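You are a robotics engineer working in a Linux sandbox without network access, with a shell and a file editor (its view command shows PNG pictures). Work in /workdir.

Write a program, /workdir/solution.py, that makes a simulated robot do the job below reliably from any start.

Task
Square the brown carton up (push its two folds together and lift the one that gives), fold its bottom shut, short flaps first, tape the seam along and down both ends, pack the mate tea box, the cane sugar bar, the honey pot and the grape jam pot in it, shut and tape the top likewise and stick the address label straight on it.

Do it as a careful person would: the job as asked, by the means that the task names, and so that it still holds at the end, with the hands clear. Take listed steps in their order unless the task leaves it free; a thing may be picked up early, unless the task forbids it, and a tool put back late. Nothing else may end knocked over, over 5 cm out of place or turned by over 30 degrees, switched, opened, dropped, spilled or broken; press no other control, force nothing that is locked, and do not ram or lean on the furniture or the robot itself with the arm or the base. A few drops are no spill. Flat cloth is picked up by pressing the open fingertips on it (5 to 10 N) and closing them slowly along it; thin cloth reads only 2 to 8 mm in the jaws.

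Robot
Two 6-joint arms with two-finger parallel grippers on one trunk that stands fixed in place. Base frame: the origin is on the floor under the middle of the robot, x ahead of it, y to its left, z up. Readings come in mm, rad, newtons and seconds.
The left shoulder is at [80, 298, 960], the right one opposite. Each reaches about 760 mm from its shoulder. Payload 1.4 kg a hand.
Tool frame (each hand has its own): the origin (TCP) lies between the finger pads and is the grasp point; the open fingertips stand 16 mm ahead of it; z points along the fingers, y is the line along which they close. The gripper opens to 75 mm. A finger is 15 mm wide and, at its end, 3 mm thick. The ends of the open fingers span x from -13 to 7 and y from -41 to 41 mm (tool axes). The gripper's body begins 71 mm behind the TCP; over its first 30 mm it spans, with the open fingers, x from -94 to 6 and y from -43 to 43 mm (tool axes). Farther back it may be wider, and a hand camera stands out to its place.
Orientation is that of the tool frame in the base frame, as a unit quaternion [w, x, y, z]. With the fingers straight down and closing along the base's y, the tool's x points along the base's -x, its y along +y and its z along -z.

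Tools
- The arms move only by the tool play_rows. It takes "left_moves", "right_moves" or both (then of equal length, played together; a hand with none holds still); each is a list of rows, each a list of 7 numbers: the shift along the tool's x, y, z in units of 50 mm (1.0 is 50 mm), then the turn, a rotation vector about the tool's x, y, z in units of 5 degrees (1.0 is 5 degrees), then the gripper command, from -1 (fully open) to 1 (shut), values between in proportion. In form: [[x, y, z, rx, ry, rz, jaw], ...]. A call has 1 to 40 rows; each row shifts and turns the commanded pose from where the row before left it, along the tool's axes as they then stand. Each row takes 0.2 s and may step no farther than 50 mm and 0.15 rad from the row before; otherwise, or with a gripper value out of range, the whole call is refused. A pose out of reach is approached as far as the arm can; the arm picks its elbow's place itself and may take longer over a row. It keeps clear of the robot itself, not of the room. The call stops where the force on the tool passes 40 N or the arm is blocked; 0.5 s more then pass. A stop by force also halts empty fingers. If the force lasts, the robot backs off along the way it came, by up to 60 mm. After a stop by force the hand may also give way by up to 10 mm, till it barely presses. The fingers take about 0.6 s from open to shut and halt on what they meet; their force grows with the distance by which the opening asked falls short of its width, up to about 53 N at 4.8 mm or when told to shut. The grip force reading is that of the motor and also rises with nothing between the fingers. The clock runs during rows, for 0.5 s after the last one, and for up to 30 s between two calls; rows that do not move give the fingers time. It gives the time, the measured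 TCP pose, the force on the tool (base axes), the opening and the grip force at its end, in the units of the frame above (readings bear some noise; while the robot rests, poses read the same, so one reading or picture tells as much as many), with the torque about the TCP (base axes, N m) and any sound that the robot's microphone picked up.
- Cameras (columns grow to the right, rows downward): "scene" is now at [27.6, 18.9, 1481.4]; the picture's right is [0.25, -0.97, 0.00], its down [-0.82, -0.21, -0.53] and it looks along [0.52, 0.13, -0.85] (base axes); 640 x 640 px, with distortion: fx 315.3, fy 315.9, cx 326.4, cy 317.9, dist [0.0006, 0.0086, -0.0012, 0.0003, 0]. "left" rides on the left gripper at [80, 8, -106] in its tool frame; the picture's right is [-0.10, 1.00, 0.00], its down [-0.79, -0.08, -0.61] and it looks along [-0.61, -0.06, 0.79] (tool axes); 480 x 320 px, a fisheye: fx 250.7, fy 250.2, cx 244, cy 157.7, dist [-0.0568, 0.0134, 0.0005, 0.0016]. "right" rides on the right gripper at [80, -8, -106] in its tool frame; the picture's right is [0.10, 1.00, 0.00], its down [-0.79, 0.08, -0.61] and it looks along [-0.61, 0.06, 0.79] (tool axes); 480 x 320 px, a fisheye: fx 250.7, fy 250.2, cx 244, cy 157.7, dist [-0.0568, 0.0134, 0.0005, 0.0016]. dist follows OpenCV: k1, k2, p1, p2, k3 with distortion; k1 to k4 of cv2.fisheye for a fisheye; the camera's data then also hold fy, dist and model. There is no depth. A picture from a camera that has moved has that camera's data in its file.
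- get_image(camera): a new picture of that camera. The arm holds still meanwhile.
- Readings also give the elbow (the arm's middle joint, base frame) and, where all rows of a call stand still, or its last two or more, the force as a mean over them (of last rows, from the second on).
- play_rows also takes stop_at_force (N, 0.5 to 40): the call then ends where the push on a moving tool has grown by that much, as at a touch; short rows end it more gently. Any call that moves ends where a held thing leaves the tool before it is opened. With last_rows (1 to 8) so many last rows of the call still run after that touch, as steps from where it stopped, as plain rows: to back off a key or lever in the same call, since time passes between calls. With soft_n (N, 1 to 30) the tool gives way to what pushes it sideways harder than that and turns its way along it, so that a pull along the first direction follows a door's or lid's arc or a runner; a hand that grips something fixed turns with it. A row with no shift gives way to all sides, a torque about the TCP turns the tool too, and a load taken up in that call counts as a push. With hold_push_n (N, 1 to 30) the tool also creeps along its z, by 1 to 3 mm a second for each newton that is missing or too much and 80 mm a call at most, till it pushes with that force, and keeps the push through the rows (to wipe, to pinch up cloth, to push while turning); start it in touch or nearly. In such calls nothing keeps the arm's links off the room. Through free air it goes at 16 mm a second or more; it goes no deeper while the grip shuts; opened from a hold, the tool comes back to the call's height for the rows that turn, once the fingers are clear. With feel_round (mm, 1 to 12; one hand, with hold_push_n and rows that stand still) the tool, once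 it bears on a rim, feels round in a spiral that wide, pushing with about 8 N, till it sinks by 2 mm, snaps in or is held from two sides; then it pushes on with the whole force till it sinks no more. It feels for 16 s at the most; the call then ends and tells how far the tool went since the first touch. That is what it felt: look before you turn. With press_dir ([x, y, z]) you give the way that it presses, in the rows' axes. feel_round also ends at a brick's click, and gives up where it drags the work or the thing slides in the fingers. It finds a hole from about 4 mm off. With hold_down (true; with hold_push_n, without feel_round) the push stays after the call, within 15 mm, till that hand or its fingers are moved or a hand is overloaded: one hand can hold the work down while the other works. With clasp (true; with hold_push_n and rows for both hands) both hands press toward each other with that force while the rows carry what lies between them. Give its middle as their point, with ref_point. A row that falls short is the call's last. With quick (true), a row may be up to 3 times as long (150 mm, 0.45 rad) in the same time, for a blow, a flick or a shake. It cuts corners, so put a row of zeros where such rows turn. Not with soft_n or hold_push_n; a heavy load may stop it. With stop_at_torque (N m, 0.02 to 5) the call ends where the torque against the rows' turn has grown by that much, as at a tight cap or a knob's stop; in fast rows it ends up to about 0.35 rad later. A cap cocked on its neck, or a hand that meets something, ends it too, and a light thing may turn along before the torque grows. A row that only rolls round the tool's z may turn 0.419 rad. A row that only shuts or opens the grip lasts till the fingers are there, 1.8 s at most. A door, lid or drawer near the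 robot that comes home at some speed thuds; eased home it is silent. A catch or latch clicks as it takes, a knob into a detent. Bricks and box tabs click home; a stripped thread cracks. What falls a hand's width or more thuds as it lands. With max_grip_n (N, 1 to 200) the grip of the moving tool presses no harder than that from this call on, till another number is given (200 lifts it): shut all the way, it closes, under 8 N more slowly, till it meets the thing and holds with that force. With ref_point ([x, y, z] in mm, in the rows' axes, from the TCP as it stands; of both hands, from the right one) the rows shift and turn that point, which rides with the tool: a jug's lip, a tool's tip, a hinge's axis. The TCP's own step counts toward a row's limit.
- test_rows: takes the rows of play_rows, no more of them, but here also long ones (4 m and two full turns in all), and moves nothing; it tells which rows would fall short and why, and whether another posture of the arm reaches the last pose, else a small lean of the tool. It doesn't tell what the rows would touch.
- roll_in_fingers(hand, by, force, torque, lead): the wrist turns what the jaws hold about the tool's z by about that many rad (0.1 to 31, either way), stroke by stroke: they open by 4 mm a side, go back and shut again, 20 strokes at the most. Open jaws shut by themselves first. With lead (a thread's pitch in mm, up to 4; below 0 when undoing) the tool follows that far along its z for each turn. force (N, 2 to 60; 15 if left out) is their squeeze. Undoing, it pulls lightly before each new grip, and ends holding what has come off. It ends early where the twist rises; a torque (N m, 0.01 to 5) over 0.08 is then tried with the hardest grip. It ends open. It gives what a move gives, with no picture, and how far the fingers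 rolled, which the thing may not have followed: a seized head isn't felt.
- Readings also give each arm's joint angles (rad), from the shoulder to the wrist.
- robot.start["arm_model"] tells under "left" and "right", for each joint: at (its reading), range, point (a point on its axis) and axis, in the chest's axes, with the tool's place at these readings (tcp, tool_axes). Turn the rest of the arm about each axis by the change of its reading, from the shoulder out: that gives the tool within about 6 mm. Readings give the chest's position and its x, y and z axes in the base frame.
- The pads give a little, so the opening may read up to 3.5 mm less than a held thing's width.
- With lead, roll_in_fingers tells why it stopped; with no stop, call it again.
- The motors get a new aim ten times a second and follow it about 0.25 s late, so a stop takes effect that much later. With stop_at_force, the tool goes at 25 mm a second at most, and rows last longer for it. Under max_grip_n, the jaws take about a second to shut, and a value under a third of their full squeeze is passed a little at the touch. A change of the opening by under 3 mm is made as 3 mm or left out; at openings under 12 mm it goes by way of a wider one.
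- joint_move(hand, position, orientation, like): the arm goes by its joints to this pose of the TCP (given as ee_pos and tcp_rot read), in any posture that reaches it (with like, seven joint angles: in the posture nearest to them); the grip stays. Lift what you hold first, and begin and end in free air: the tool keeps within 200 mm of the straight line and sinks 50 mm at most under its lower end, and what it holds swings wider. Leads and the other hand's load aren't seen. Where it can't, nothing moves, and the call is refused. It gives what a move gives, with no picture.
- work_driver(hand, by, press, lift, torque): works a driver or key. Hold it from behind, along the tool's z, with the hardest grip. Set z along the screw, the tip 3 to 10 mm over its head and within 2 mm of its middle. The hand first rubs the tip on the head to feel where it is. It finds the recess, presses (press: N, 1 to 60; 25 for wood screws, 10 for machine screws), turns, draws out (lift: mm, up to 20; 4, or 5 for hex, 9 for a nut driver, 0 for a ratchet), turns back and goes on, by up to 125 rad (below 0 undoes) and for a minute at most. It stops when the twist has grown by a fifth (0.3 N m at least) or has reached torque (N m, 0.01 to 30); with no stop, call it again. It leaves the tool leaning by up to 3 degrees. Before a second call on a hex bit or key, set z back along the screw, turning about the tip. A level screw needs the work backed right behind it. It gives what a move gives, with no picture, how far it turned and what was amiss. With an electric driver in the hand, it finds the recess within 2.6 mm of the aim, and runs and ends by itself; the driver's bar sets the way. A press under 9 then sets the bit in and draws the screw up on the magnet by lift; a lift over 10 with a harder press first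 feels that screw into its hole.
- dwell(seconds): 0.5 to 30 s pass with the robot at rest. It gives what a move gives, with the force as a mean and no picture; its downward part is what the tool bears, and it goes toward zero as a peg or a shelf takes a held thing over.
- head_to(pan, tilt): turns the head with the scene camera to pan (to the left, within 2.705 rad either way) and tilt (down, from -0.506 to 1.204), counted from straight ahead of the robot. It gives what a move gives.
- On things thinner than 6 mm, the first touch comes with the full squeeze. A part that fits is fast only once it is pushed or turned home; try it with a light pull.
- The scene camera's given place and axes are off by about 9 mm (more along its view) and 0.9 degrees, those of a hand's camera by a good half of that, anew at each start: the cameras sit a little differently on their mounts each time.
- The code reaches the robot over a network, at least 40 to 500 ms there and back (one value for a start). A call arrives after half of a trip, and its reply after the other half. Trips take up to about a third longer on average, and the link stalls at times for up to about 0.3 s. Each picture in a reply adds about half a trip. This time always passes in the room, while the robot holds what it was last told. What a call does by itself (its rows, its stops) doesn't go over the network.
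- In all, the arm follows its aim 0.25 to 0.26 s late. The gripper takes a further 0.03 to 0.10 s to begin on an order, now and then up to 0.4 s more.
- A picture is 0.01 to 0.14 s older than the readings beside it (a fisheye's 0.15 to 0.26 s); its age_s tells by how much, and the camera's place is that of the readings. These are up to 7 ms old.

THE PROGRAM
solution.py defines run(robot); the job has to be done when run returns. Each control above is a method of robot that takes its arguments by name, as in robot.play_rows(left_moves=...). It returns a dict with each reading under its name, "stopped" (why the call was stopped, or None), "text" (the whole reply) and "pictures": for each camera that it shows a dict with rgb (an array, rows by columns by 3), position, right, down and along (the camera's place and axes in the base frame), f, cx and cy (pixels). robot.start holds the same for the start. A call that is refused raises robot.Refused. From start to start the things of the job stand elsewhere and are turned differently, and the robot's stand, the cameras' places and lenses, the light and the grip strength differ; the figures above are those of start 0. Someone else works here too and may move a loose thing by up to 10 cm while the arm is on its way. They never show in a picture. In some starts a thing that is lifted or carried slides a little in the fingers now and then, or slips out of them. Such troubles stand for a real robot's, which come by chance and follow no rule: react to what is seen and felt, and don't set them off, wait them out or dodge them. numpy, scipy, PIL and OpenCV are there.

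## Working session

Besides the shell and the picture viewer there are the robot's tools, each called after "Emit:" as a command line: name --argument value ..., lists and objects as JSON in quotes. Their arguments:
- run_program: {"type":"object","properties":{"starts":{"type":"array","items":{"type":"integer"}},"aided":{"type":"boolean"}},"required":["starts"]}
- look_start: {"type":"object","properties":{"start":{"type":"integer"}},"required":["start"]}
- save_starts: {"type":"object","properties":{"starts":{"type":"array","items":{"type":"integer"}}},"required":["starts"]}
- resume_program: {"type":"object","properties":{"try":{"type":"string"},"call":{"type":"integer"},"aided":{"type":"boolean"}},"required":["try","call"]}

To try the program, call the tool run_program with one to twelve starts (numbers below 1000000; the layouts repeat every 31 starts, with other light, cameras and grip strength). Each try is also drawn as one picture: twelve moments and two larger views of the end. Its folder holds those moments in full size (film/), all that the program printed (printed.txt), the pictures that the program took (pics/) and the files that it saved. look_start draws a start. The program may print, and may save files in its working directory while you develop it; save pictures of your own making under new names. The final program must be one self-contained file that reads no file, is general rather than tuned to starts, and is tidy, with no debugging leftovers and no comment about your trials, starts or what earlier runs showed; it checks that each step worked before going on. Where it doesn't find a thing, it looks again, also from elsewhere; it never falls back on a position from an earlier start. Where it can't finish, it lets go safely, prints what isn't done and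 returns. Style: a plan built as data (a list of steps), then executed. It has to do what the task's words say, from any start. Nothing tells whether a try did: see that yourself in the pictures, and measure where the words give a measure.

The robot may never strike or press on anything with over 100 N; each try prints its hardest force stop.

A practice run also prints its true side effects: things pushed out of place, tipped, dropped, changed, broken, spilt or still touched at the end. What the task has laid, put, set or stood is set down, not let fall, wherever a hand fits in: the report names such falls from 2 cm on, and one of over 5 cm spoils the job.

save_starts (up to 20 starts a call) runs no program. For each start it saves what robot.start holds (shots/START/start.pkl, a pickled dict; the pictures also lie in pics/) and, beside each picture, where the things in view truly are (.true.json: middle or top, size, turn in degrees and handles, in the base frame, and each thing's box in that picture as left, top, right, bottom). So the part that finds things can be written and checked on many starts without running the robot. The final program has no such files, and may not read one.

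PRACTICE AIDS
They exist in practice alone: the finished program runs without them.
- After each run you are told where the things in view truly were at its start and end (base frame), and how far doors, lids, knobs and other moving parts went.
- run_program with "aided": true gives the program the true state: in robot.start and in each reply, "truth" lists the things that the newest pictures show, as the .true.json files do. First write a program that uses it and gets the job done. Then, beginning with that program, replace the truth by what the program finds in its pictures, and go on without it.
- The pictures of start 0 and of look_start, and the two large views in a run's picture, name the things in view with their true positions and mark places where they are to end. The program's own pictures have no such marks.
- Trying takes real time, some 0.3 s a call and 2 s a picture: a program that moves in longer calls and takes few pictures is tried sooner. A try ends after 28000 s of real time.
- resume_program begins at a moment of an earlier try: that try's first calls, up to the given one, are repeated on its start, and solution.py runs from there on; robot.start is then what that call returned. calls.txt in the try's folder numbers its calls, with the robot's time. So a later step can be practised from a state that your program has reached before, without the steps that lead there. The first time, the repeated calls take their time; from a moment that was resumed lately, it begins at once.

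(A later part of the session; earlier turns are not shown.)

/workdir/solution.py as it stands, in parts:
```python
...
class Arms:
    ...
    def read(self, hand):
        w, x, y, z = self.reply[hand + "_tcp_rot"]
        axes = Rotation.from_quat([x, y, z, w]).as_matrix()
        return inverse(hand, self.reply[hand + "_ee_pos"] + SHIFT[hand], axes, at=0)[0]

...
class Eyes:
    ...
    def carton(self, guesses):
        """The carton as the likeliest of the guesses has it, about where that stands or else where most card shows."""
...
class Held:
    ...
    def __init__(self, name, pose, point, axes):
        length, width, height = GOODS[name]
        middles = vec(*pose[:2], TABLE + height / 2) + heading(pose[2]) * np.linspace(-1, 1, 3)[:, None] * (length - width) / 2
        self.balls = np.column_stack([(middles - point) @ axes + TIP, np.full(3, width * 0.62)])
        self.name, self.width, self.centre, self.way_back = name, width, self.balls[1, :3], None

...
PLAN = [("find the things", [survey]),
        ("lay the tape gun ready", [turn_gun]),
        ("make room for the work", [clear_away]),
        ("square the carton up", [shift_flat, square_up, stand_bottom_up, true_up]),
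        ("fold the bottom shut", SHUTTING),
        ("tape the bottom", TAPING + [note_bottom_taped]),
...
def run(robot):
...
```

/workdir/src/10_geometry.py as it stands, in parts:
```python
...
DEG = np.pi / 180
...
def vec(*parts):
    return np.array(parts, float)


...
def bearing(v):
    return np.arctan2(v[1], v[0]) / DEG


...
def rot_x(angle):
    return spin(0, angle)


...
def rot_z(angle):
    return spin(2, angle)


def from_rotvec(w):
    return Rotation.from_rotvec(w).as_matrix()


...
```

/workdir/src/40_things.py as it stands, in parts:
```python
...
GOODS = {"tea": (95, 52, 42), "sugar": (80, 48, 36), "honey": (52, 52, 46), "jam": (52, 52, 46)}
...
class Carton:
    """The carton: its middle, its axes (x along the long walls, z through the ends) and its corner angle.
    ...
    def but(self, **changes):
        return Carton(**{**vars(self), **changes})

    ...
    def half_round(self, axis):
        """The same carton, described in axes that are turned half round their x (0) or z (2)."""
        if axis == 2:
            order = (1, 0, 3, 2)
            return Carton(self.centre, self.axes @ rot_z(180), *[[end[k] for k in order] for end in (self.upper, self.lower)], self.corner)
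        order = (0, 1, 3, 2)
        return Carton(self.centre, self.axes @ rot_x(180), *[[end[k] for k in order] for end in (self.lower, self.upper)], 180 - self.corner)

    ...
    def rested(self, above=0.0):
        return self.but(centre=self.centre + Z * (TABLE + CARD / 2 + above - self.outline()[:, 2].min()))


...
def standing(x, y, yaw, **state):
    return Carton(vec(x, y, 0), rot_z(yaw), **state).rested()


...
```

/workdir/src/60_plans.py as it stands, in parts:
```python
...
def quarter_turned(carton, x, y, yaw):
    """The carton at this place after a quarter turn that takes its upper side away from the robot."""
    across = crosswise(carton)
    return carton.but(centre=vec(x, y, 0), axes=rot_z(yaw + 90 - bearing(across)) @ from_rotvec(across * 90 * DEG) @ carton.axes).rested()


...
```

```bash
cd /workdir; python3 - <<'EOF'
def rep(p,a,b):
    s=open(p).read(); assert a in s,(p,a); open(p,'w').write(s.replace(a,b))
rep('src/64_goods_plans.py','''    length, width, height = GOODS[name]
    grips''','''    _, width, height = GOODS[name]
    grips''')
rep('src/40_things.py','''            order = (1, 0, 3, 2)
            return Carton(self.centre, self.axes @ rot_z(180), *[[end[k] for k in order] for end in (self.upper, self.lower)], self.corner)
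        order = (0, 1, 3, 2)
        return Carton(self.centre, self.axes @ rot_x(180), *[[end[k] for k in order] for end in (self.lower, self.upper)], 180 - self.corner)''',
'''            ends = [[end[k] for k in (1, 0, 3, 2)] for end in (self.upper, self.lower)]
            return Carton(self.centre, self.axes @ rot_z(180), *ends, self.corner)
        ends = [[end[k] for k in (0, 1, 3, 2)] for end in (self.lower, self.upper)]
        return Carton(self.centre, self.axes @ rot_x(180), *ends, 180 - self.corner)''')
rep('src/60_plans.py','''    return carton.but(centre=vec(x, y, 0), axes=rot_z(yaw + 90 - bearing(across)) @ from_rotvec(across * 90 * DEG) @ carton.axes).rested()''',
'''    turn = rot_z(yaw + 90 - bearing(across)) @ from_rotvec(across * 90 * DEG)
    return carton.but(centre=vec(x, y, 0), axes=turn @ carton.axes).rested()''')
s=open('src/10_geometry.py').read()
if not s.startswith('"""'):
    open('src/10_geometry.py','w').write('''"""Erects a flat carton, tapes its bottom, packs four goods in it, tapes its top and labels it.

The job is the list PLAN at the end of this file; run(robot) goes through it."""

'''+s)
EOF
cat src/*.py > solution.py; python3 -c "
import solution as s, numpy as np
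c=s.standing(450,0,-70,lower=[90]*4); print(c.half_round(0).upper,c.half_round(2).lower,s.quarter_turned(c,450,0,-70).centre)"; cp solution.py /tmp/v1.py
```

```text
[90, 90, 90, 90] [90, 90, 90, 90] [450.   0. 856.]
```

Emit:
run_program --starts '[208,227,225,217,200]'

```text
start 208: the program ran to its end; ended at 1199 s after 562 calls; force stops 0; side effects: farm gun is still touched; picture: runs/122_start208/film.png
truly, at the start (base frame, mm): mate tea box middle [398.0, 176.0, 761.0], turned -141.0 degrees; brown carton inside top [494.0, -1.0, 818.0], turned -119.0 degrees; cane sugar bar middle [526.0, 342.0, 758.0], turned -47.0 degrees; honey pot middle [386.0, -330.0, 763.0], turned 79.0 degrees; grape jam pot middle [526.0, -347.0, 763.0], turned -152.0 degrees; address label middle [636.0, 203.0, 815.0], turned -92.0 degrees; brown carton back bottom flap middle [383.0, -111.0, 751.0], turned to 0.0 degrees (shut 90.0, open 0.0); brown carton back wall middle [461.0, -154.0, 751.0], turned to 178.0 degrees (shut 90.0, open 0.0); brown carton left bottom flap middle [475.0, 49.0, 748.0], turned to 0.0 degrees (shut 90.0, open 0.0); brown carton front bottom flap middle [455.0, 20.0, 742.0], turned to 0.0 degrees (shut 90.0, open 0.0); brown carton back top flap middle [539.0, -196.0, 751.0], turned to 0.0 degrees (shut 90.0, open 0.0); brown carton left wall middle [550.0, 8.0, 748.0], turned to 2.0 degrees (shut 90.0, open 0.0); brown carton front top flap middle [611.0, -65.0, 742.0], turned to 0.0 degrees (shut 90.0, open 0.0); brown carton left top flap middle [624.0, -32.0, 748.0], turned to 0.0 degrees (shut 90.0, open 0.0); label feeder middle [662.0, 202.0, 777.0], turned -92.0 degrees; red tape gun middle [503.0, -466.0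, 769.0], turned 2.0 degrees
truly, at the end (base frame, mm): brown carton middle [418.0, -80.0, 792.0], turned 151.0 degrees; cane sugar bar middle [489.0, -66.0, 765.0], turned -31.0 degrees; address label middle [636.0, 203.0, 815.0], turned -92.0 degrees; red tape gun middle [288.0, 78.0, 1058.0], turned -25.0 degrees; brown carton back top flap middle [475.0, 20.0, 843.0], turned to 90.3 degrees (shut 90.0, open 0.0); brown carton right top flap middle [391.0, 23.0, 839.0], turned to 90.0 degrees (shut 90.0, open 0.0); brown carton front top flap middle [437.0, -47.0, 843.0], turned to 90.3 degrees (shut 90.0, open 0.0); brown carton back wall middle [493.0, 53.0, 792.0], turned to 90.0 degrees (shut 90.0, open 0.0); brown carton right wall middle [358.0, 42.0, 792.0], turned to 90.0 degrees (shut 90.0, open 0.0); brown carton back bottom flap middle [475.0, 20.0, 742.0], turned to 90.0 degrees (shut 90.0, open 0.0); brown carton front bottom flap middle [437.0, -47.0, 742.0], turned to 90.0 degrees (shut 90.0, open 0.0); label feeder middle [662.0, 202.0, 777.0], turned -92.0 degrees; leaflet middle [786.0, -217.0, 873.0], turned -94.0 degrees
truly, parts that move: brown carton back bottom flap turns from 90 (shut) to 0 (open) degrees: 0 at the start, -4.1 to 90.3 on the way, 90 at the end; brown carton back wall turns from 90 (shut) to 0 (open) degrees: 178 at the start, 45 to 178 on the way, 90 at the end; brown carton left bottom flap turns from 90 (shut) to 0 (open) degrees: 0 at the start, -1.1 to 142.3 on the way, 89.7 at the end; brown carton front bottom flap turns from 90 (shut) to 0 (open) degrees: 0 at the start, -11.7 to 90.3 on the way, 90 at the end; brown carton back top flap turns from 90 (shut) to 0 (open) degrees: 0 at the start, -0.5 to 90.3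 on the way, 90.3 at the end; brown carton left wall turns from 90 (shut) to 0 (open) degrees: 2 at the start, 2 to 135 on the way, 90 at the end; brown carton front top flap turns from 90 (shut) to 0 (open) degrees: 0 at the start, -1.6 to 90.3 on the way, 90.3 at the end; brown carton left top flap turns from 90 (shut) to 0 (open) degrees: 0 at the start, -1.5 to 124.7 on the way, 90 at the end
Trouble in trying to fold the top shut: there is no room or reach to fold the long flaps.
Trouble in trying to tape the top: a pose was out of reach.
Trouble in trying to tape the top: a pose was out of reach.
Trouble in trying to tape the top: a pose was out of reach.
Trouble in trying to tape the top: a pose was out of reach.
Trouble in trying to tape the top: a pose was out of reach.
Trouble in trying to free the hands: a pose was out of reach.
Not done: tape the top; put the tape gun back; stick the label on; make sure that the label is straight.

start 227: the program ran to its end; ended at 1426 s after 613 calls; force stops 0; side effects: none; picture: runs/122_start227/film.png
truly, at the start (base frame, mm): mate tea box middle [492.0, 473.0, 761.0], turned 149.0 degrees; brown carton inside top [472.0, 30.0, 818.0], turned -89.0 degrees; cane sugar bar middle [453.0, 306.0, 758.0], turned -35.0 degrees; honey pot middle [399.0, -278.0, 763.0], turned -11.0 degrees; grape jam pot middle [507.0, -296.0, 763.0], turned 139.0 degrees; address label middle [599.0, 282.0, 815.0], turned -73.0 degrees; brown carton back bottom flap middle [430.0, -121.0, 751.0], turned to 0.0 degrees (shut 90.0, open 0.0); brown carton front bottom flap middle [428.0, 29.0, 742.0], turned to 0.0 degrees (shut 90.0, open 0.0); brown carton left bottom flap middle [431.0, 64.0, 748.0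], turned to 0.0 degrees (shut 90.0, open 0.0); brown carton back wall middle [519.0, -120.0, 751.0], turned to 178.0 degrees (shut 90.0, open 0.0); brown carton left wall middle [516.0, 65.0, 748.0], turned to 2.0 degrees (shut 90.0, open 0.0); label feeder middle [624.0, 290.0, 777.0], turned -73.0 degrees; brown carton back top flap middle [608.0, -119.0, 751.0], turned to 0.0 degrees (shut 90.0, open 0.0); brown carton left top flap middle [601.0, 66.0, 748.0], turned to 0.0 degrees (shut 90.0, open 0.0); brown carton front top flap middle [605.0, 31.0, 742.0], turned to 0.0 degrees (shut 90.0, open 0.0); red tape gun middle [503.0, -416.0, 769.0], turned 2.0 degrees
truly, at the end (base frame, mm): brown carton middle [409.0, -83.0, 792.0], turned 151.0 degrees; brown carton inside top [446.0, -16.0, 748.0], turned 151.0 degrees; cane sugar bar middle [478.0, -66.0, 765.0], turned -29.0 degrees; address label middle [454.0, 7.0, 845.0], turned -119.0 degrees; red tape gun middle [509.0, -420.0, 769.0], turned 1.0 degrees
truly, parts that move: brown carton back bottom flap turns from 90 (shut) to 0 (open) degrees: 0 at the start, -3.1 to 90.1 on the way, 90 at the end; brown carton front bottom flap turns from 90 (shut) to 0 (open) degrees: 0 at the start, -4.9 to 90.3 on the way, 90 at the end; brown carton left bottom flap turns from 90 (shut) to 0 (open) degrees: 0 at the start, 0 to 143.1 on the way, 89.7 at the end; brown carton back wall turns from 90 (shut) to 0 (open) degrees: 178 at the start, 45 to 178 on the way, 91.2 at the end; brown carton left wall turns from 90 (shut) to 0 (open) degrees: 2 at the start, 2 to 135 on the way, 88.8 at the end; brown carton back top flap turns from 90 (shut) to 0 (open) degrees: 0 at the start, -1.5 to 90.3 on the way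, 89.9 at the end; brown carton left top flap turns from 90 (shut) to 0 (open) degrees: 0 at the start, -1.5 to 122.6 on the way, 89.7 at the end; brown carton front top flap turns from 90 (shut) to 0 (open) degrees: 0 at the start, -1.3 to 90.3 on the way, 90 at the end
The carton is packed, taped and labelled.

start 225: the program ran to its end; ended at 1365 s after 620 calls; force stops 0; side effects: none; picture: runs/122_start225/film.png
truly, at the start (base frame, mm): brown carton middle [480.0, -55.0, 742.0], turned -90.0 degrees; mate tea box middle [357.0, 211.0, 761.0], turned 78.0 degrees; brown carton inside top [435.0, -55.0, 818.0], turned -90.0 degrees; cane sugar bar middle [467.0, 302.0, 758.0], turned -64.0 degrees; honey pot middle [345.0, -399.0, 763.0], turned 40.0 degrees; grape jam pot middle [521.0, -390.0, 763.0], turned 67.0 degrees; address label middle [565.0, 160.0, 815.0], turned -90.0 degrees; brown carton back bottom flap middle [391.0, -205.0, 751.0], turned to 0.0 degrees (shut 90.0, open 0.0); brown carton front bottom flap middle [391.0, -55.0, 742.0], turned to 0.0 degrees (shut 90.0, open 0.0); brown carton left bottom flap middle [395.0, -20.0, 748.0], turned to 0.0 degrees (shut 90.0, open 0.0); brown carton back wall middle [480.0, -205.0, 751.0], turned to 178.0 degrees (shut 90.0, open 0.0); brown carton left wall middle [480.0, -20.0, 748.0], turned to 2.0 degrees (shut 90.0, open 0.0); brown carton back top flap middle [569.0, -205.0, 751.0], turned to 0.0 degrees (shut 90.0, open 0.0); brown carton front top flap middle [569.0, -55.0, 742.0], turned to 0.0 degrees (shut 90.0, open 0.0); brown carton left top flap middle [565.0, -20.0, 748.0], turned to 0.0 degrees (shut 90.0, open 0.0)
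truly, at the end (base frame, mm): brown carton middle [415.0, -84.0, 792.0], turned 152.0 degrees; brown carton inside top [450.0, -15.0, 748.0], turned 152.0 degrees; cane sugar bar middle [481.0, -64.0, 765.0], turned -30.0 degrees; address label middle [458.0, 9.0, 845.0], turned -117.0 degrees; red tape gun middle [503.0, -518.0, 769.0], turned 0.0 degrees
truly, parts that move: brown carton back bottom flap turns from 90 (shut) to 0 (open) degrees: 0 at the start, -2.9 to 90.3 on the way, 90 at the end; brown carton front bottom flap turns from 90 (shut) to 0 (open) degrees: 0 at the start, -2 to 90.3 on the way, 90 at the end; brown carton left bottom flap turns from 90 (shut) to 0 (open) degrees: 0 at the start, -2.2 to 142.4 on the way, 89.7 at the end; brown carton back wall turns from 90 (shut) to 0 (open) degrees: 178 at the start, 45 to 178 on the way, 90.6 at the end; brown carton left wall turns from 90 (shut) to 0 (open) degrees: 2 at the start, 2 to 135 on the way, 89.4 at the end; brown carton back top flap turns from 90 (shut) to 0 (open) degrees: 0 at the start, -1.7 to 90.3 on the way, 89.9 at the end; brown carton front top flap turns from 90 (shut) to 0 (open) degrees: 0 at the start, -1.7 to 90.3 on the way, 90 at the end; brown carton left top flap turns from 90 (shut) to 0 (open) degrees: 0 at the start, -1.6 to 124.7 on the way, 89.7 at the end
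Trouble in trying to pack the sugar: stopped in row 4 (left hand): the held thing left the tool; the commanded pose is now the measured one.
The carton is packed, taped and labelled.

start 217: the program ran to its end; ended at 1348 s after 590 calls; force stops 0; side effects: none; picture: runs/122_start217/film.png
truly, at the start (base frame, mm): brown carton middle [461.0, 157.0, 742.0], turned -98.0 degrees; mate tea box middle [347.0, 433.0, 761.0], turned -77.0 degrees; brown carton inside top [416.0, 163.0, 818.0], turned -98.0 degrees; cane sugar bar middle [457.0, 488.0, 758.0], turned -33.0 degrees; honey pot middle [359.0, -201.0, 763.0], turned 124.0 degrees; grape jam pot middle [531.0, -196.0, 763.0], turned -28.0 degrees; address label middle [633.0, 322.0, 815.0], turned -121.0 degrees; brown carton back bottom flap middle [352.0, 20.0, 751.0], turned to 0.0 degrees (shut 90.0, open 0.0); brown carton right bottom flap middle [351.0, -15.0, 744.0], turned to -0.0 degrees (shut 90.0, open 0.0); brown carton back wall middle [440.0, 8.0, 751.0], turned to 178.0 degrees (shut 90.0, open 0.0); brown carton front bottom flap middle [373.0, 169.0, 742.0], turned to 0.0 degrees (shut 90.0, open 0.0); brown carton left bottom flap middle [381.0, 203.0, 748.0], turned to 0.0 degrees (shut 90.0, open 0.0); brown carton back top flap middle [528.0, -4.0, 751.0], turned to 0.0 degrees (shut 90.0, open 0.0); brown carton left wall middle [465.0, 192.0, 748.0], turned to 2.0 degrees (shut 90.0, open 0.0); brown carton front top flap middle [549.0, 145.0, 742.0], turned to 0.0 degrees (shut 90.0, open 0.0); brown carton left top flap middle [550.0, 180.0, 748.0], turned to 0.0 degrees (shut 90.0, open 0.0)
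truly, at the end (base frame, mm): brown carton middle [405.0, -83.0, 792.0], turned 147.0 degrees; brown carton inside top [447.0, -18.0, 748.0], turned 147.0 degrees; cane sugar bar middle [478.0, -71.0, 765.0], turned -33.0 degrees; address label middle [459.0, 3.0, 845.0], turned -123.0 degrees; red tape gun middle [497.0, -365.0, 769.0], turned 0.0 degrees
truly, parts that move: brown carton back bottom flap turns from 90 (shut) to 0 (open) degrees: 0 at the start, -3.2 to 90.3 on the way, 90 at the end; brown carton right bottom flap turns from 90 (shut) to 0 (open) degrees: -0 at the start, -1.2 to 146 on the way, 89.7 at the end; brown carton back wall turns from 90 (shut) to 0 (open) degrees: 178 at the start, 45 to 178 on the way, 90.9 at the end; brown carton front bottom flap turns from 90 (shut) to 0 (open) degrees: 0 at the start, -1.5 to 90.3 on the way, 90 at the end; brown carton left bottom flap turns from 90 (shut) to 0 (open) degrees: 0 at the start, 0 to 136.2 on the way, 89.7 at the end; brown carton back top flap turns from 90 (shut) to 0 (open) degrees: 0 at the start, -2 to 90.3 on the way, 89.9 at the end; brown carton left wall turns from 90 (shut) to 0 (open) degrees: 2 at the start, 2 to 135 on the way, 89.2 at the end; brown carton front top flap turns from 90 (shut) to 0 (open) degrees: 0 at the start, -0.9 to 90.3 on the way, 90 at the end
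The carton is packed, taped and labelled.

start 200: the program ran to its end; ended at 1301 s after 619 calls; force stops 0; side effects: none; picture: runs/122_start200/film.png
truly, at the start (base frame, mm): mate tea box middle [429.0, 305.0, 761.0], turned -50.0 degrees; brown carton inside top [431.0, 97.0, 818.0], turned -77.0 degrees; cane sugar bar middle [533.0, 362.0, 758.0], turned -68.0 degrees; honey pot middle [482.0, -218.0, 763.0], turned 106.0 degrees; grape jam pot middle [691.0, -246.0, 763.0], turned 94.0 degrees; address label middle [632.0, 294.0, 815.0], turned -94.0 degrees; brown carton back bottom flap middle [422.0, -59.0, 751.0], turned to 0.0 degrees (shut 90.0, open 0.0); brown carton front bottom flap middle [388.0, 87.0, 742.0], turned to 0.0 degrees (shut 90.0, open 0.0); brown carton back wall middle [509.0, -38.0, 751.0], turned to 178.0 degrees (shut 90.0, open 0.0); brown carton left bottom flap middle [384.0, 122.0, 748.0], turned to 0.0 degrees (shut 90.0, open 0.0); brown carton left wall middle [466.0, 142.0, 748.0], turned to 2.0 degrees (shut 90.0, open 0.0); brown carton back top flap middle [595.0, -18.0, 751.0], turned to 0.0 degrees (shut 90.0, open 0.0); brown carton left top flap middle [549.0, 161.0, 748.0], turned to 0.0 degrees (shut 90.0, open 0.0); brown carton front top flap middle [561.0, 128.0, 742.0], turned to 0.0 degrees (shut 90.0, open 0.0); red tape gun middle [553.0, -366.0, 769.0], turned 2.0 degrees; label feeder middle [658.0, 293.0, 777.0], turned -94.0 degrees
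truly, at the end (base frame, mm): brown carton middle [409.0, -57.0, 792.0], turned 151.0 degrees; brown carton inside top [447.0, 10.0, 748.0], turned 151.0 degrees; cane sugar bar middle [479.0, -45.0, 765.0], turned -33.0 degrees; grape jam pot middle [435.0, 48.0, 769.0], turned -152.0 degrees; address label middle [456.0, 34.0, 845.0], turned -120.0 degrees; red tape gun middle [551.0, -369.0, 769.0], turned 1.0 degrees
truly, parts that move: brown carton back bottom flap turns from 90 (shut) to 0 (open) degrees: 0 at the start, -2.3 to 90.3 on the way, 90 at the end; brown carton front bottom flap turns from 90 (shut) to 0 (open) degrees: 0 at the start, -1.5 to 90.3 on the way, 90.1 at the end; brown carton back wall turns from 90 (shut) to 0 (open) degrees: 178 at the start, 45 to 178 on the way, 90.9 at the end; brown carton left bottom flap turns from 90 (shut) to 0 (open) degrees: 0 at the start, -1.6 to 143.8 on the way, 89.7 at the end; brown carton left wall turns from 90 (shut) to 0 (open) degrees: 2 at the start, 2 to 135 on the way, 89.1 at the end; brown carton back top flap turns from 90 (shut) to 0 (open) degrees: 0 at the start, -2 to 90.3 on the way, 90 at the end; brown carton left top flap turns from 90 (shut) to 0 (open) degrees: 0 at the start, -2.1 to 126.4 on the way, 89.7 at the end; brown carton front top flap turns from 90 (shut) to 0 (open) degrees: 0 at the start, -1.4 to 90.3 on the way, 90 at the end
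The carton is packed, taped and labelled.
```

```bash
cd /workdir; for d in runs/122_*; do echo $d $(stat -c '%w' $d | cut -c12-19) $(stat -c '%w' $d/film.png | cut -c12-19) $(ls $d/pics | wc -l); done; ls runs/122_start208; tail -75 runs/122_start208/calls.txt | cut -c1-200
```

```text
runs/122_start200 00:31:34 01:12:00 150
runs/122_start208 00:31:31 01:10:49 136
runs/122_start217 00:33:39 01:13:07 144
runs/122_start225 00:30:57 01:12:57 156
runs/122_start227 00:31:34 01:15:08 140
calls.txt
film
film.png
pics
printed.txt
solution.py
488 1053.0 s get_image
489 1061.4 s play_rows
490 1063.2 s play_rows
491 1065.1 s play_rows
492 1069.5 s play_rows
493 1070.9 s play_rows
494 1071.9 s play_rows
495 1073.8 s play_rows
496 1075.4 s play_rows
497 1081.8 s play_rows
498 1081.9 s get_image
499 1084.3 s get_image
500 1089.0 s play_rows
501 1090.8 s play_rows
502 1092.4 s play_rows
503 1094.6 s play_rows
504 1098.2 s play_rows
505 1099.4 s play_rows
506 1100.2 s play_rows
507 1101.0 s play_rows
508 1102.0 s play_rows
509 1103.3 s play_rows
510 1104.3 s play_rows
511 1105.5 s play_rows
512 1106.9 s play_rows
513 1108.3 s play_rows
514 1109.7 s play_rows
515 1110.8 s play_rows
516 1111.0 s get_image
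517 1119.3 s play_rows
518 1119.4 s get_image
519 1122.4 s play_rows
520 1124.2 s play_rows
521 1126.0 s play_rows
522 1128.0 s play_rows
523 1129.2 s play_rows
524 1130.3 s play_rows
525 1131.3 s play_rows
526 1133.7 s play_rows
527 1135.1 s play_rows
528 1136.7 s play_rows
529 1137.8 s play_rows
530 1140.4 s play_rows
531 1141.6 s play_rows
532 1143.0 s play_rows
533 1144.7 s play_rows
534 1146.2 s play_rows
535 1148.5 s play_rows
536 1151.7 s play_rows
537 1155.1 s play_rows
538 1158.7 s play_rows
539 1161.9 s play_rows
540 1163.9 s play_rows
541 1167.4 s play_rows
542 1169.9 s play_rows
543 1172.1 s play_rows
544 1174.1 s play_rows
545 1175.3 s play_rows
546 1176.7 s play_rows
547 1178.5 s play_rows
548 1179.9 s play_rows
549 1181.3 s play_rows
550 1182.4 s play_rows
551 1184.3 s play_rows
552 1185.7 s play_rows
553 1188.1 s play_rows
554 1189.3 s play_rows
555 1191.1 s play_rows
556 1192.5 s play_rows
557 1194.9 s play_rows
558 1195.7 s play_rows
559 1196.5 s play_rows
560 1197.3 s play_rows
561 1198.1 s play_rows
562 1199.0 s play_rows
```

View /workdir/runs/122_start208/film.png

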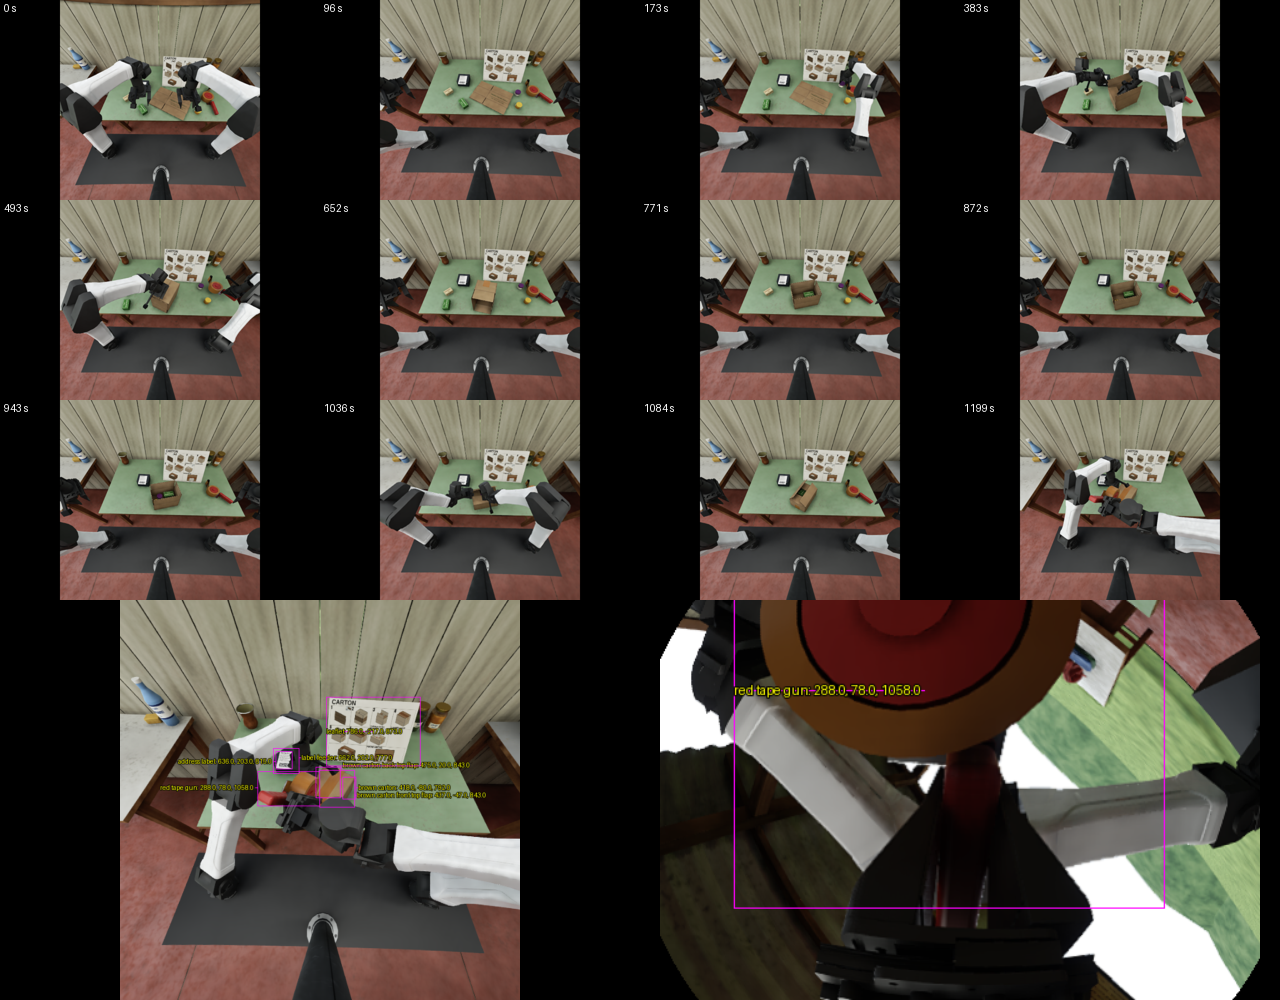

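```bash
cd /workdir; cat src/74_tape_steps.py src/62_gun_plans.py
```

```text
# ---------------------------------------------------------------- steps with the tape gun

HOLDING = ((44, 1, 75), (38, 2.5, 75), (31, 4.5, 71), (23, 7.5, 64), (14, 11, 57), (5, 14, 52), (2, 15, 52))


def take_gun(job, grip, leans=(0,)):
    """Lifts the gun off the table; the hand then waits there rather than high up."""
    arms = job.arms
    path = gun_path(grip, job.poses["gun"], job.everything("gun"), leans)
    sound((path.strain,), "take the tape gun")
    arms.begin({"right": path.q[0]}, job.everything(), 56)
    arms.play({"right": path.q[1:]}, 12)
    arms.settle({"right": path.q[-1]}, 2.5)
    arms.grip(0, "right")
    if not grip.is_held(arms.opening("right")):
        raise Trouble("the fingers missed the tape gun")
    arms.load["right"], job.gun_home = grip, job.poses["gun"] if job.gun_home is None else job.gun_home
    arms.waiting = path.q[0]
    arms.play({"right": path.q[1::-1]}, 12)


def lay_gun(job, pose):
    arms, grip = job.arms, job.arms.load["right"]
    path = gun_path(grip, pose, job.everything())
    arms.begin({"right": path.q[0]}, job.everything())
    arms.play({"right": [path.q[1], backed("right", path.q[2], -Z * 2)]}, 8)
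    job.poses["gun"], arms.load["right"] = pose, None
    arms.play({"right": path.q[2]}, 6)
    arms.relax("right")
    arms.grip(56, "right")
    arms.play({"right": path.q[1::-1]}, 15)


def move_gun(job, goal):
    """Carries the lying gun to a pose, unless it lies about there."""
    def is_there():
        pose = job.locate("gun")
        return norm(pose[:2] - goal[:2]) < 25 and abs(wrap(pose[2] - goal[2])) < 12

    if not is_there():
        take_gun(job, *sound(carrying_grip(job.poses["gun"], goal, job.everything("gun")), "move the tape gun"), GUN_LEANS)
        lay_gun(job, goal)
        if not is_there():
            raise Trouble("the tape gun does not lie as it should")


def turn_gun(job):
    """Lays the gun out of the way, and so that the hand can take it the way round that taping needs."""
    pose, = sound(regrip_pose(job.poses["gun"], job.everything("gun")[1:]), "turn the tape gun")
    move_gun(job, pose)
    job.gun_ready = pose


def put_gun_aside(job):
    if job.arms.load["right"]:
        lay_gun(job, job.gun_ready)


def put_gun_back(job):
    if carrying_grip(job.locate("gun"), job.gun_home, job.everything("gun"))[0] > 20:
        turn_gun(job)
    move_gun(job, job.gun_home)


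def turn_for_taping(job):
    job.carton = job.carton.facing()
    if taping_paths(job.carton, FLOOR + job.around())[0] > 5:
        slide_to(job, *sound(taping_place(job.carton, job.around()), "tape the carton"))


def ready_gun(job):
    pose = job.locate("gun")
    if norm(pose[:2] - job.gun_ready[:2]) > 80 or effort([gun_path(TAPING_GRIP, pose, job.everything("gun"))]) > 10:
        turn_gun(job)
    take_gun(job, TAPING_GRIP)


def pressing(carton, q, down, along=0.0, aside=0.0):
    """The command under which the left hand bears on the carton's top, as far as its soft wrist can."""
    inward = unit((carton.centre - place_of("left", q)) * vec(1, 1, 0))
    command = loaded("left", q, (inward / 5 - Z) * down + carton.axes @ vec(along, aside, 0))
    return q + (command - q) * min(1, 100 / norm(place_of("left", command) - place_of("left", q)))


def hold_shut(job):
    """The left hand straddles the seam and presses both long flaps flat; gives its posture.

    The steeper flap shoves the hand aside and so gets steeper still, and therefore the hand is steered against that."""
    arms = job.arms
    for _ in range(3):
        carton = job.carton
        _, across, _ = sound(taping_paths(carton, FLOOR + job.around()), "tape the seam")
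        arms.begin({"left": across.q[0]}, job.everything(), min(FULL_OPENING, max(52, carton.seam_gap() + 24)))
        arms.play({"left": across.q[1]}, 12)
        arms.settle({"left": across.q[1]})
        arms.play({"left": across.q[2]}, 8)
        bias = np.clip((carton.upper[2] - carton.upper[3]) / 5, -3, 3)
        for high, force, opening in HOLDING:
            q = backed("left", across.q[3], carton.axes @ vec(0, bias, high - 2))
            off = (arms.tip("left") - carton.centre) @ carton.axes[:, 1] - bias
            arms.asked["left"] = min(arms.asked["left"], opening)
            arms.play({"left": pressing(carton, q, force, aside=np.clip(-0.2 * off, -0.5 - force / 6, 0.5 + force / 6))}, 6)
        job.carton = job.eyes.carton([carton.shut(86)]).folded({0: 90, 1: 90})
        off = (arms.tip("left") - job.carton.centre) @ job.carton.axes
        if min(job.carton.upper[2:]) > 70 and abs(off[1]) < 19 and off[2] < TOP + 10:
            return backed("left", across.q[3], job.carton.place(HOLD_PLACE, off[1], TOP + 2) - place_of("left", across.q[3]))
        arms.relax("left")
        arms.shift({"left": Z * 80})
        job.look_at_carton()
    raise Trouble("the long flaps would not stay under the hand")


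class Roller:
    """Rolls the gun over the carton, while the left hand may hold that against a share of the push."""

    def __init__(self, arms, carton):
        self.arms, self.carton, self.hold = arms, carton, None
        self.x = self.z = self.fed_at = None
        self.cut = False

    def to(self, x, z, pitch, push=vec(0, 0, 0)):
        arms, carton, grip = self.arms, self.carton, self.arms.load["right"]
        q = inverse("right", carton.place(x, 0, z), gun_axes(carton, pitch) @ grip.axes, grip.at)[0]
        paths, rests = {"right": loaded("right", q, carton.axes @ push, grip.at)}, {"right": q}
        if self.hold:
            rests["left"], down, share = self.hold
            paths["left"] = pressing(carton, rests["left"], down, -push[0] * share)
        arms.press(paths, rests, 7)
        self.x, y, self.z = (arms.tip("right", grip.at) - carton.centre) @ carton.axes
        sounds = arms.sounds()
        self.fed_at, self.cut = self.x if "rip" in sounds else self.fed_at, self.cut or "snap" in sounds
        if norm(vec(self.x - x, y, self.z - z)) > 28:
            raise Trouble("the roller left its track")
        if self.cut and (self.x > 0 or self.z > TOP - TAIL + 14):
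            raise Trouble("the tape tore")

    def along_top(self, x, pitch):
        self.to(x, self.z, pitch, -Z * 9 - X)
        if self.fed_at - self.x > 70:
            raise Trouble("the tape does not stick to the top")


def sight_gun(job, posture):
    """Holds the gun upright over the carton and finds how it truly sits in the hand."""
    arms = job.arms
    arms.travel("right", posture, job.everything())
    grip, arms.load["right"] = arms.load["right"], None
    view, arms.load["right"] = job.eyes.look(), grip
    seen, shown = fit_grip(view, *arms.pose("right"), grip)
    if shown > 0.2:
        arms.load["right"] = seen


def tape_seam(job):
    """Lays one strip up the far end of the carton, along its seam and down its near end, and cuts it off."""
    arms = job.arms
    hold = hold_shut(job)
    carton = job.carton = job.carton.shut()
    stroke, _, beside = sound(taping_paths(carton, FLOOR + job.around()), "tape the seam")
    pitches, along, roller = stroke.pitches, carton.axes[:, 0], Roller(arms, carton)
    sight_gun(job, stroke.q[0])
    arms.play({"right": stroke.q[1]}, 12)
    arms.sounds()
    roller.to(END + ROLLER - 4, TOP - TAIL, pitches[2], -X / 2)
    roller.hold = hold, 15, 1
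    for force in (3, 6):
        roller.to(roller.x, TOP - TAIL, pitches[2], -X * force)
    for z in np.linspace(TOP - TAIL, TOP - 12, 4)[1:]:
        roller.to(roller.x, z, pitches[2], Z - X * 6)
    if roller.fed_at is None:
        raise Trouble("the tape did not take hold")
    edge = roller.x - 5
    roller.to(edge + 5, TOP + 1, pitches[3], -X * 1.5)
    roller.to(edge, TOP + ROLLER + 4, pitches[3] - 3, -X)
    for force in (1, 3, 5, 7):
        roller.to(edge - 16, TOP + ROLLER - 2, pitches[4], -X * force - Z)
        if roller.x < edge - 15:
            break
    roller.to(edge - 18, TOP + ROLLER - 4, pitches[4], -X / 2 - Z * 2.5)
    for x in (edge - 20, 75, 52, 30):
        roller.along_top(x, pitches[5])
    roller.hold = None
    arms.relax("left")
    arms.shift({"left": Z * 60 - along * 40})
    arms.park("left", job.everything())
    for x in (5, -20, -45, -70):
        roller.along_top(x, np.interp(x, (-END + 10, -40, 40), pitches[7:4:-1]))
    arms.travel("left", beside.q[0], job.everything(), 0)
    arms.play({"left": [beside.q[1], pressing(carton, beside.q[1], 6)]}, 8)
    roller.hold = beside.q[1], 13, 0.5
    roller.to(-END + 14, roller.z, pitches[7], -Z * 6 - X)
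    roller.to(-END - 4, roller.z + 2, pitches[8], -X - Z)
    roller.to(-END - ROLLER - 6, roller.z - 4, pitches[8], -X)
    roller.to(-END - ROLLER + 2, TOP - 16, pitches[9], -Z)
    for z, force in zip(np.linspace(TOP - 16, TOP - TAIL, 4), (4, 6, 6, 6)):
        roller.to(roller.x, z, pitches[9], X * force - Z)
    for pitch in np.arange(pitches[9] + 8, pitches[10] + 17, 6):
        roller.to(roller.x, TOP - TAIL, pitch, X * 6 - Z)
        if roller.cut:
            break
    else:
        raise Trouble("the tape was not cut")
    roller.to(roller.x - 14, TOP - TAIL, pitch)
    arms.relax(*HANDS)
    arms.shift({"left": Z * 50, "right": Z * 15 - along * 25})
    arms.travel("right", stroke.q[-1], job.everything())
    if not tape_shows(job.look_at_carton(), job.eyes.look()):
        raise Trouble("the tape does not lie all along the seam")
    job.carton = job.carton.shut()


def note_bottom_taped(job):
    """From here on the carton's upper end is the one that is still open."""
    job.carton = job.carton.half_round(0)
# ---------------------------------------------------------------- ways of handling the tape gun
# The gun's frame has its origin in the roller, x away from the handle and y toward the roll.

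ROLLER, HUB = 12.0, vec(-104, 65, 0)
GUN_BALLS = np.array([(*(HUB + heading(angle) * 30 + Z * side), 24) for angle in range(0, 360, 60) for side in (-6, 6)]
                     + [(x, 34.5, 0, 16) for x in range(-274, -169, 25)] + [(-45, 28, z, 10) for z in (-14, 14)])
END = LENGTH / 2 + CARD / 2
TOP = HEIGHT / 2 + CARD
TAIL, HOLD_PLACE = 48.0, -78.0
GUN_LEANS = range(-40, 41, 10)


class GunGrip:
    """How the right hand holds the gun: its fingertips and axes in the gun's frame, and the gun's parts in the hand's."""

    name, weight = "gun", 4.6

    def __init__(self, tip, axes):
        self.tip, self.axes = tip, axes
        self.at, self.centre = self.in_hand(vec(0, 0, 0)), self.in_hand(vec(-120, 55, 0))
        self.balls = np.column_stack([self.in_hand(GUN_BALLS[:, :3]), GUN_BALLS[:, 3]])

    def in_hand(self, points):
        return (points - self.tip) @ self.axes + TIP

    def is_held(self, opening):
        return 17 < opening < 27

    def slid(self, change):
        return GunGrip(self.tip + change[:3], from_rotvec(change[3:] * DEG) @ self.axes)


GUN_GRIPS = CARRYING_GRIP, TAPING_GRIP = (GunGrip(vec(-194, 34.5, -16), pointing(0, 15)),
                                          GunGrip(vec(-181, 34.5, -16), pointing(0, 10, 0, 180)))


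def tape_edges(eye):
    """The edges of the tape on the roll and round the roller: those at its sides, and those below."""
    sides, below = [], []
    for middle, radius, span in ((HUB, 53, 65), (vec(0, 0, 0), ROLLER, 130)):
        lowest = bearing(eye - middle) + np.arccos(radius / norm((eye - middle)[:2])) / DEG
        point, *arc = middle + heading(lowest - np.r_[0, np.linspace(20, span, 9)]) * radius
        sides += [line(a + Z * side, b + Z * side, a) for a, b in zip(arc, arc[1:]) for side in (-24, 24)]
        below.append(line(point - Z * 20, point + Z * 20, middle, 5))
    return np.vstack(sides), np.vstack(below)


def fit_grip(view, point, axes, grip):
    """How the scene picture shows the upright gun to sit in a hand at this pose, and how much of the tape's edges shows."""
    images = view.tones[..., 2] + view.tones[..., 0], view.tones[..., 0] - view.tones[..., 1]
    parts = tape_edges(grip.tip + grip.axes @ ((view.position - point) @ axes - TIP))

    def model(change):
        seat = grip.slid(change)
        return [(view, image, np.stack([point + seat.in_hand(edges[:, 0]) @ axes.T,
                                        *[edges[:, k] @ seat.axes @ axes.T for k in (1, 2)]], 1))
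                for image, edges in zip(images, parts)]

    def evidence(change):
        falls = [np.clip(sample(image, at - out * 1.5) - sample(image, at + out * 1.5), -0.5, 0.5)
                 for _, image, edges in model(change) for at, out in [across(view, edges)]]
        return np.nansum(np.concatenate(falls)) - ((change / spread) ** 2).sum() / 4

    spread = vec(6, 1.5, 4, 0.7, 2.5, 0.7)
    first = max(np.column_stack(grid(range(-15, 16, 3), [0], range(-9, 10, 3), [0], range(-7, 8), [0])), key=evidence)
    change, trust = refine(model, np.zeros(6), spread, (2, 2), first=first)
    return grip.slid(change), trust.mean()


def tape_shows(carton, view):
    """Whether the tape's colour shows along the shut carton's seam and down its near end."""
    lanes = vec(-12, -6, 6, 12, -58, -50, 50, 58)
    spots = [carton.place(x, lanes, TOP) for x in range(-100, 101, 25)] + [carton.place(-END, lanes, TOP - z) for z in (12, 26)]
    orange = sample(view.tones, view.project(np.array(spots))) @ vec(1, -1, 0)
    return (orange[:, :4].mean(1) - orange[:, 4:].mean(1) < 0.08).sum() < 2


def level_gun(pose, high=0):
    """The roller's place and the gun's axes as it lies at a pose on the table, or hangs above it."""
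    return vec(*pose[:2], TABLE + 29 + high) - rot_z(pose[2]) @ HUB, rot_z(pose[2])


def gun_path(grip, pose, obstacles, leans=(0,)):
    """The right hand's path down to the lying gun; it may lean round the handle to reach it."""
    lean, roll = vec(*leans), solids("gun", pose)[:1]
    stops = [level_gun(pose, high) for high in (65, 30, 0)]
    return Path("right", [(point + axes @ grip.tip + Z * abs(lean[:, None]) / 3, axes @ rot_x(lean) @ grip.axes,
                           obstacles + roll, abs(lean) / 10) for point, axes in stops], 50, roomy=10, rigid=True)


def carrying_grip(pose, goal, obstacles):
    """The grip with which the gun is most easily taken from one pose to another."""
    grips = [*GUN_GRIPS] + [GunGrip(vec(-194, 34.5, -16), pointing(0, tilt, 0, roll))
                            for tilt in (-15, 35, -35, 50) for roll in (0, 180)]
    return cheapest(((effort([gun_path(grip, pose, obstacles, GUN_LEANS), gun_path(grip, goal, obstacles)]) + rank / 2, grip)
                     for rank, grip in enumerate(grips)), 6)


def regrip_pose(home, obstacles):
    """A pose near the gun's own at which the hand can take it both ways round."""
    def crowding(pose):
        point, axes = level_gun(pose)
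        room = min((thing.distance(point + GUN_BALLS[:, :3] @ axes.T) - GUN_BALLS[:, 3]).min() for thing in obstacles)
        reach = min(inverse("right", point, axes @ grip.axes, grip.at)[1] for grip in GUN_GRIPS)
        return strain(reach, room, 40) + norm(pose - home) / 150 + abs(pose[1] + 500) / 60

    poses = sorted(np.column_stack(grid(range(480, 621, 20), range(-520, -299, 20), range(20, 71, 10))), key=crowding)
    return cheapest(((effort([gun_path(grip, pose, obstacles) for grip in GUN_GRIPS]) + crowding(pose), pose)
                     for pose in poses), 1.5, 30)


def gun_axes(carton, pitch):
    """The gun upright over the seam, its roller lower than its handle by `pitch`."""
    return rot_z(bearing(carton.axes[:, 0])) @ rot_y(pitch) @ rot_x(90)


STROKE = ((END + 55, TOP + 45, 80), (END + 45, TOP - TAIL, 86), (END + ROLLER, TOP - TAIL, 86), (END + ROLLER, TOP, 86),
          (END - 10, TOP + ROLLER, 80), (40, TOP + ROLLER, 80), (-40, TOP + ROLLER, 50), (-END + 10, TOP + ROLLER, 38),
          (-END - 2 * ROLLER, TOP, 35), (-END - ROLLER, TOP - TAIL, 35), (-END - ROLLER, TOP - TAIL, 65),
          (-END - 40, TOP + 40, 55))


def taping_paths(carton, obstacles):
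    """The gun's stroke, the left hand's hold across the seam at its start, and its hold beside it at its end."""
    shut, grip = carton.shut(), TAPING_GRIP
    near, more = obstacles + shut.boxes(work=range(4, 8)), vec(-8, -4, 0, 4, 8)
    stroke = Path("right", [(shut.place(x, 0, z), gun_axes(shut, pitch + more) @ grip.axes, near, abs(more) / 10)
                            for x, z, pitch in STROKE], 22, grip.at, grip.balls, stride=50, roomy=10)
    stroke.pitches = [pitch + more[pick] for (_, _, pitch), pick in zip(STROKE, stroke.picks)]
    tilt, roll = grid((10, 20, 30, 40), (0, 180))
    axes, clear = pointing(bearing(shut.axes[:, 0]), tilt, 0, roll), [stroke.balls(step) for step in range(6)]
    gap = FLAP / 2 * (np.sin(carton.upper[3] * DEG) - np.sin(carton.upper[2] * DEG))
    across = Path("left", [(shut.place(HOLD_PLACE, gap * part, TOP + high), axes, near + clear, abs(tilt - 30) / 30)
                           for high, part in ((95, 1), (64, 1), (50, 1), (2, 0))], FULL_OPENING, rigid=True, roomy=30)
    tilt, lean, roll, place = grid(range(0, 46, 15), range(-45, 1, 15), range(-135, 181, 45), range(-30, 71, 25))
    axes, clear = pointing(bearing(shut.axes[:, 0]), tilt, lean, roll), [stroke.balls(step) for step in range(7, 11)]
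    beside = Path("left", [(shut.place(place, 50, TOP + high), axes, near + clear, abs(lean) / 80 + tilt / 50)
                           for high in (45, 2)], 0, rigid=True, roomy=35)
    return effort([stroke, across, beside]), stroke, across, beside


def taping_place(carton, things):
    """The place near this one where the shut carton is taped most easily."""
    places = [carton.but(centre=vec(x, y, carton.centre[2]), axes=rot_z(bearing(vec(x, y, 0) - arm_base("left")) + turn))
              for x, y, turn in zip(*grid(range(450, 531, 20), range(-70, 31, 25), (6, 11)))]
    places.sort(key=lambda place: things.crowding(place, 60, 95) + norm(place.centre - carton.centre) / 150)
    return cheapest(((taping_paths(place, FLOOR + things)[0] + tight(place.room(things)), place) for place in places), 4, 14)
```

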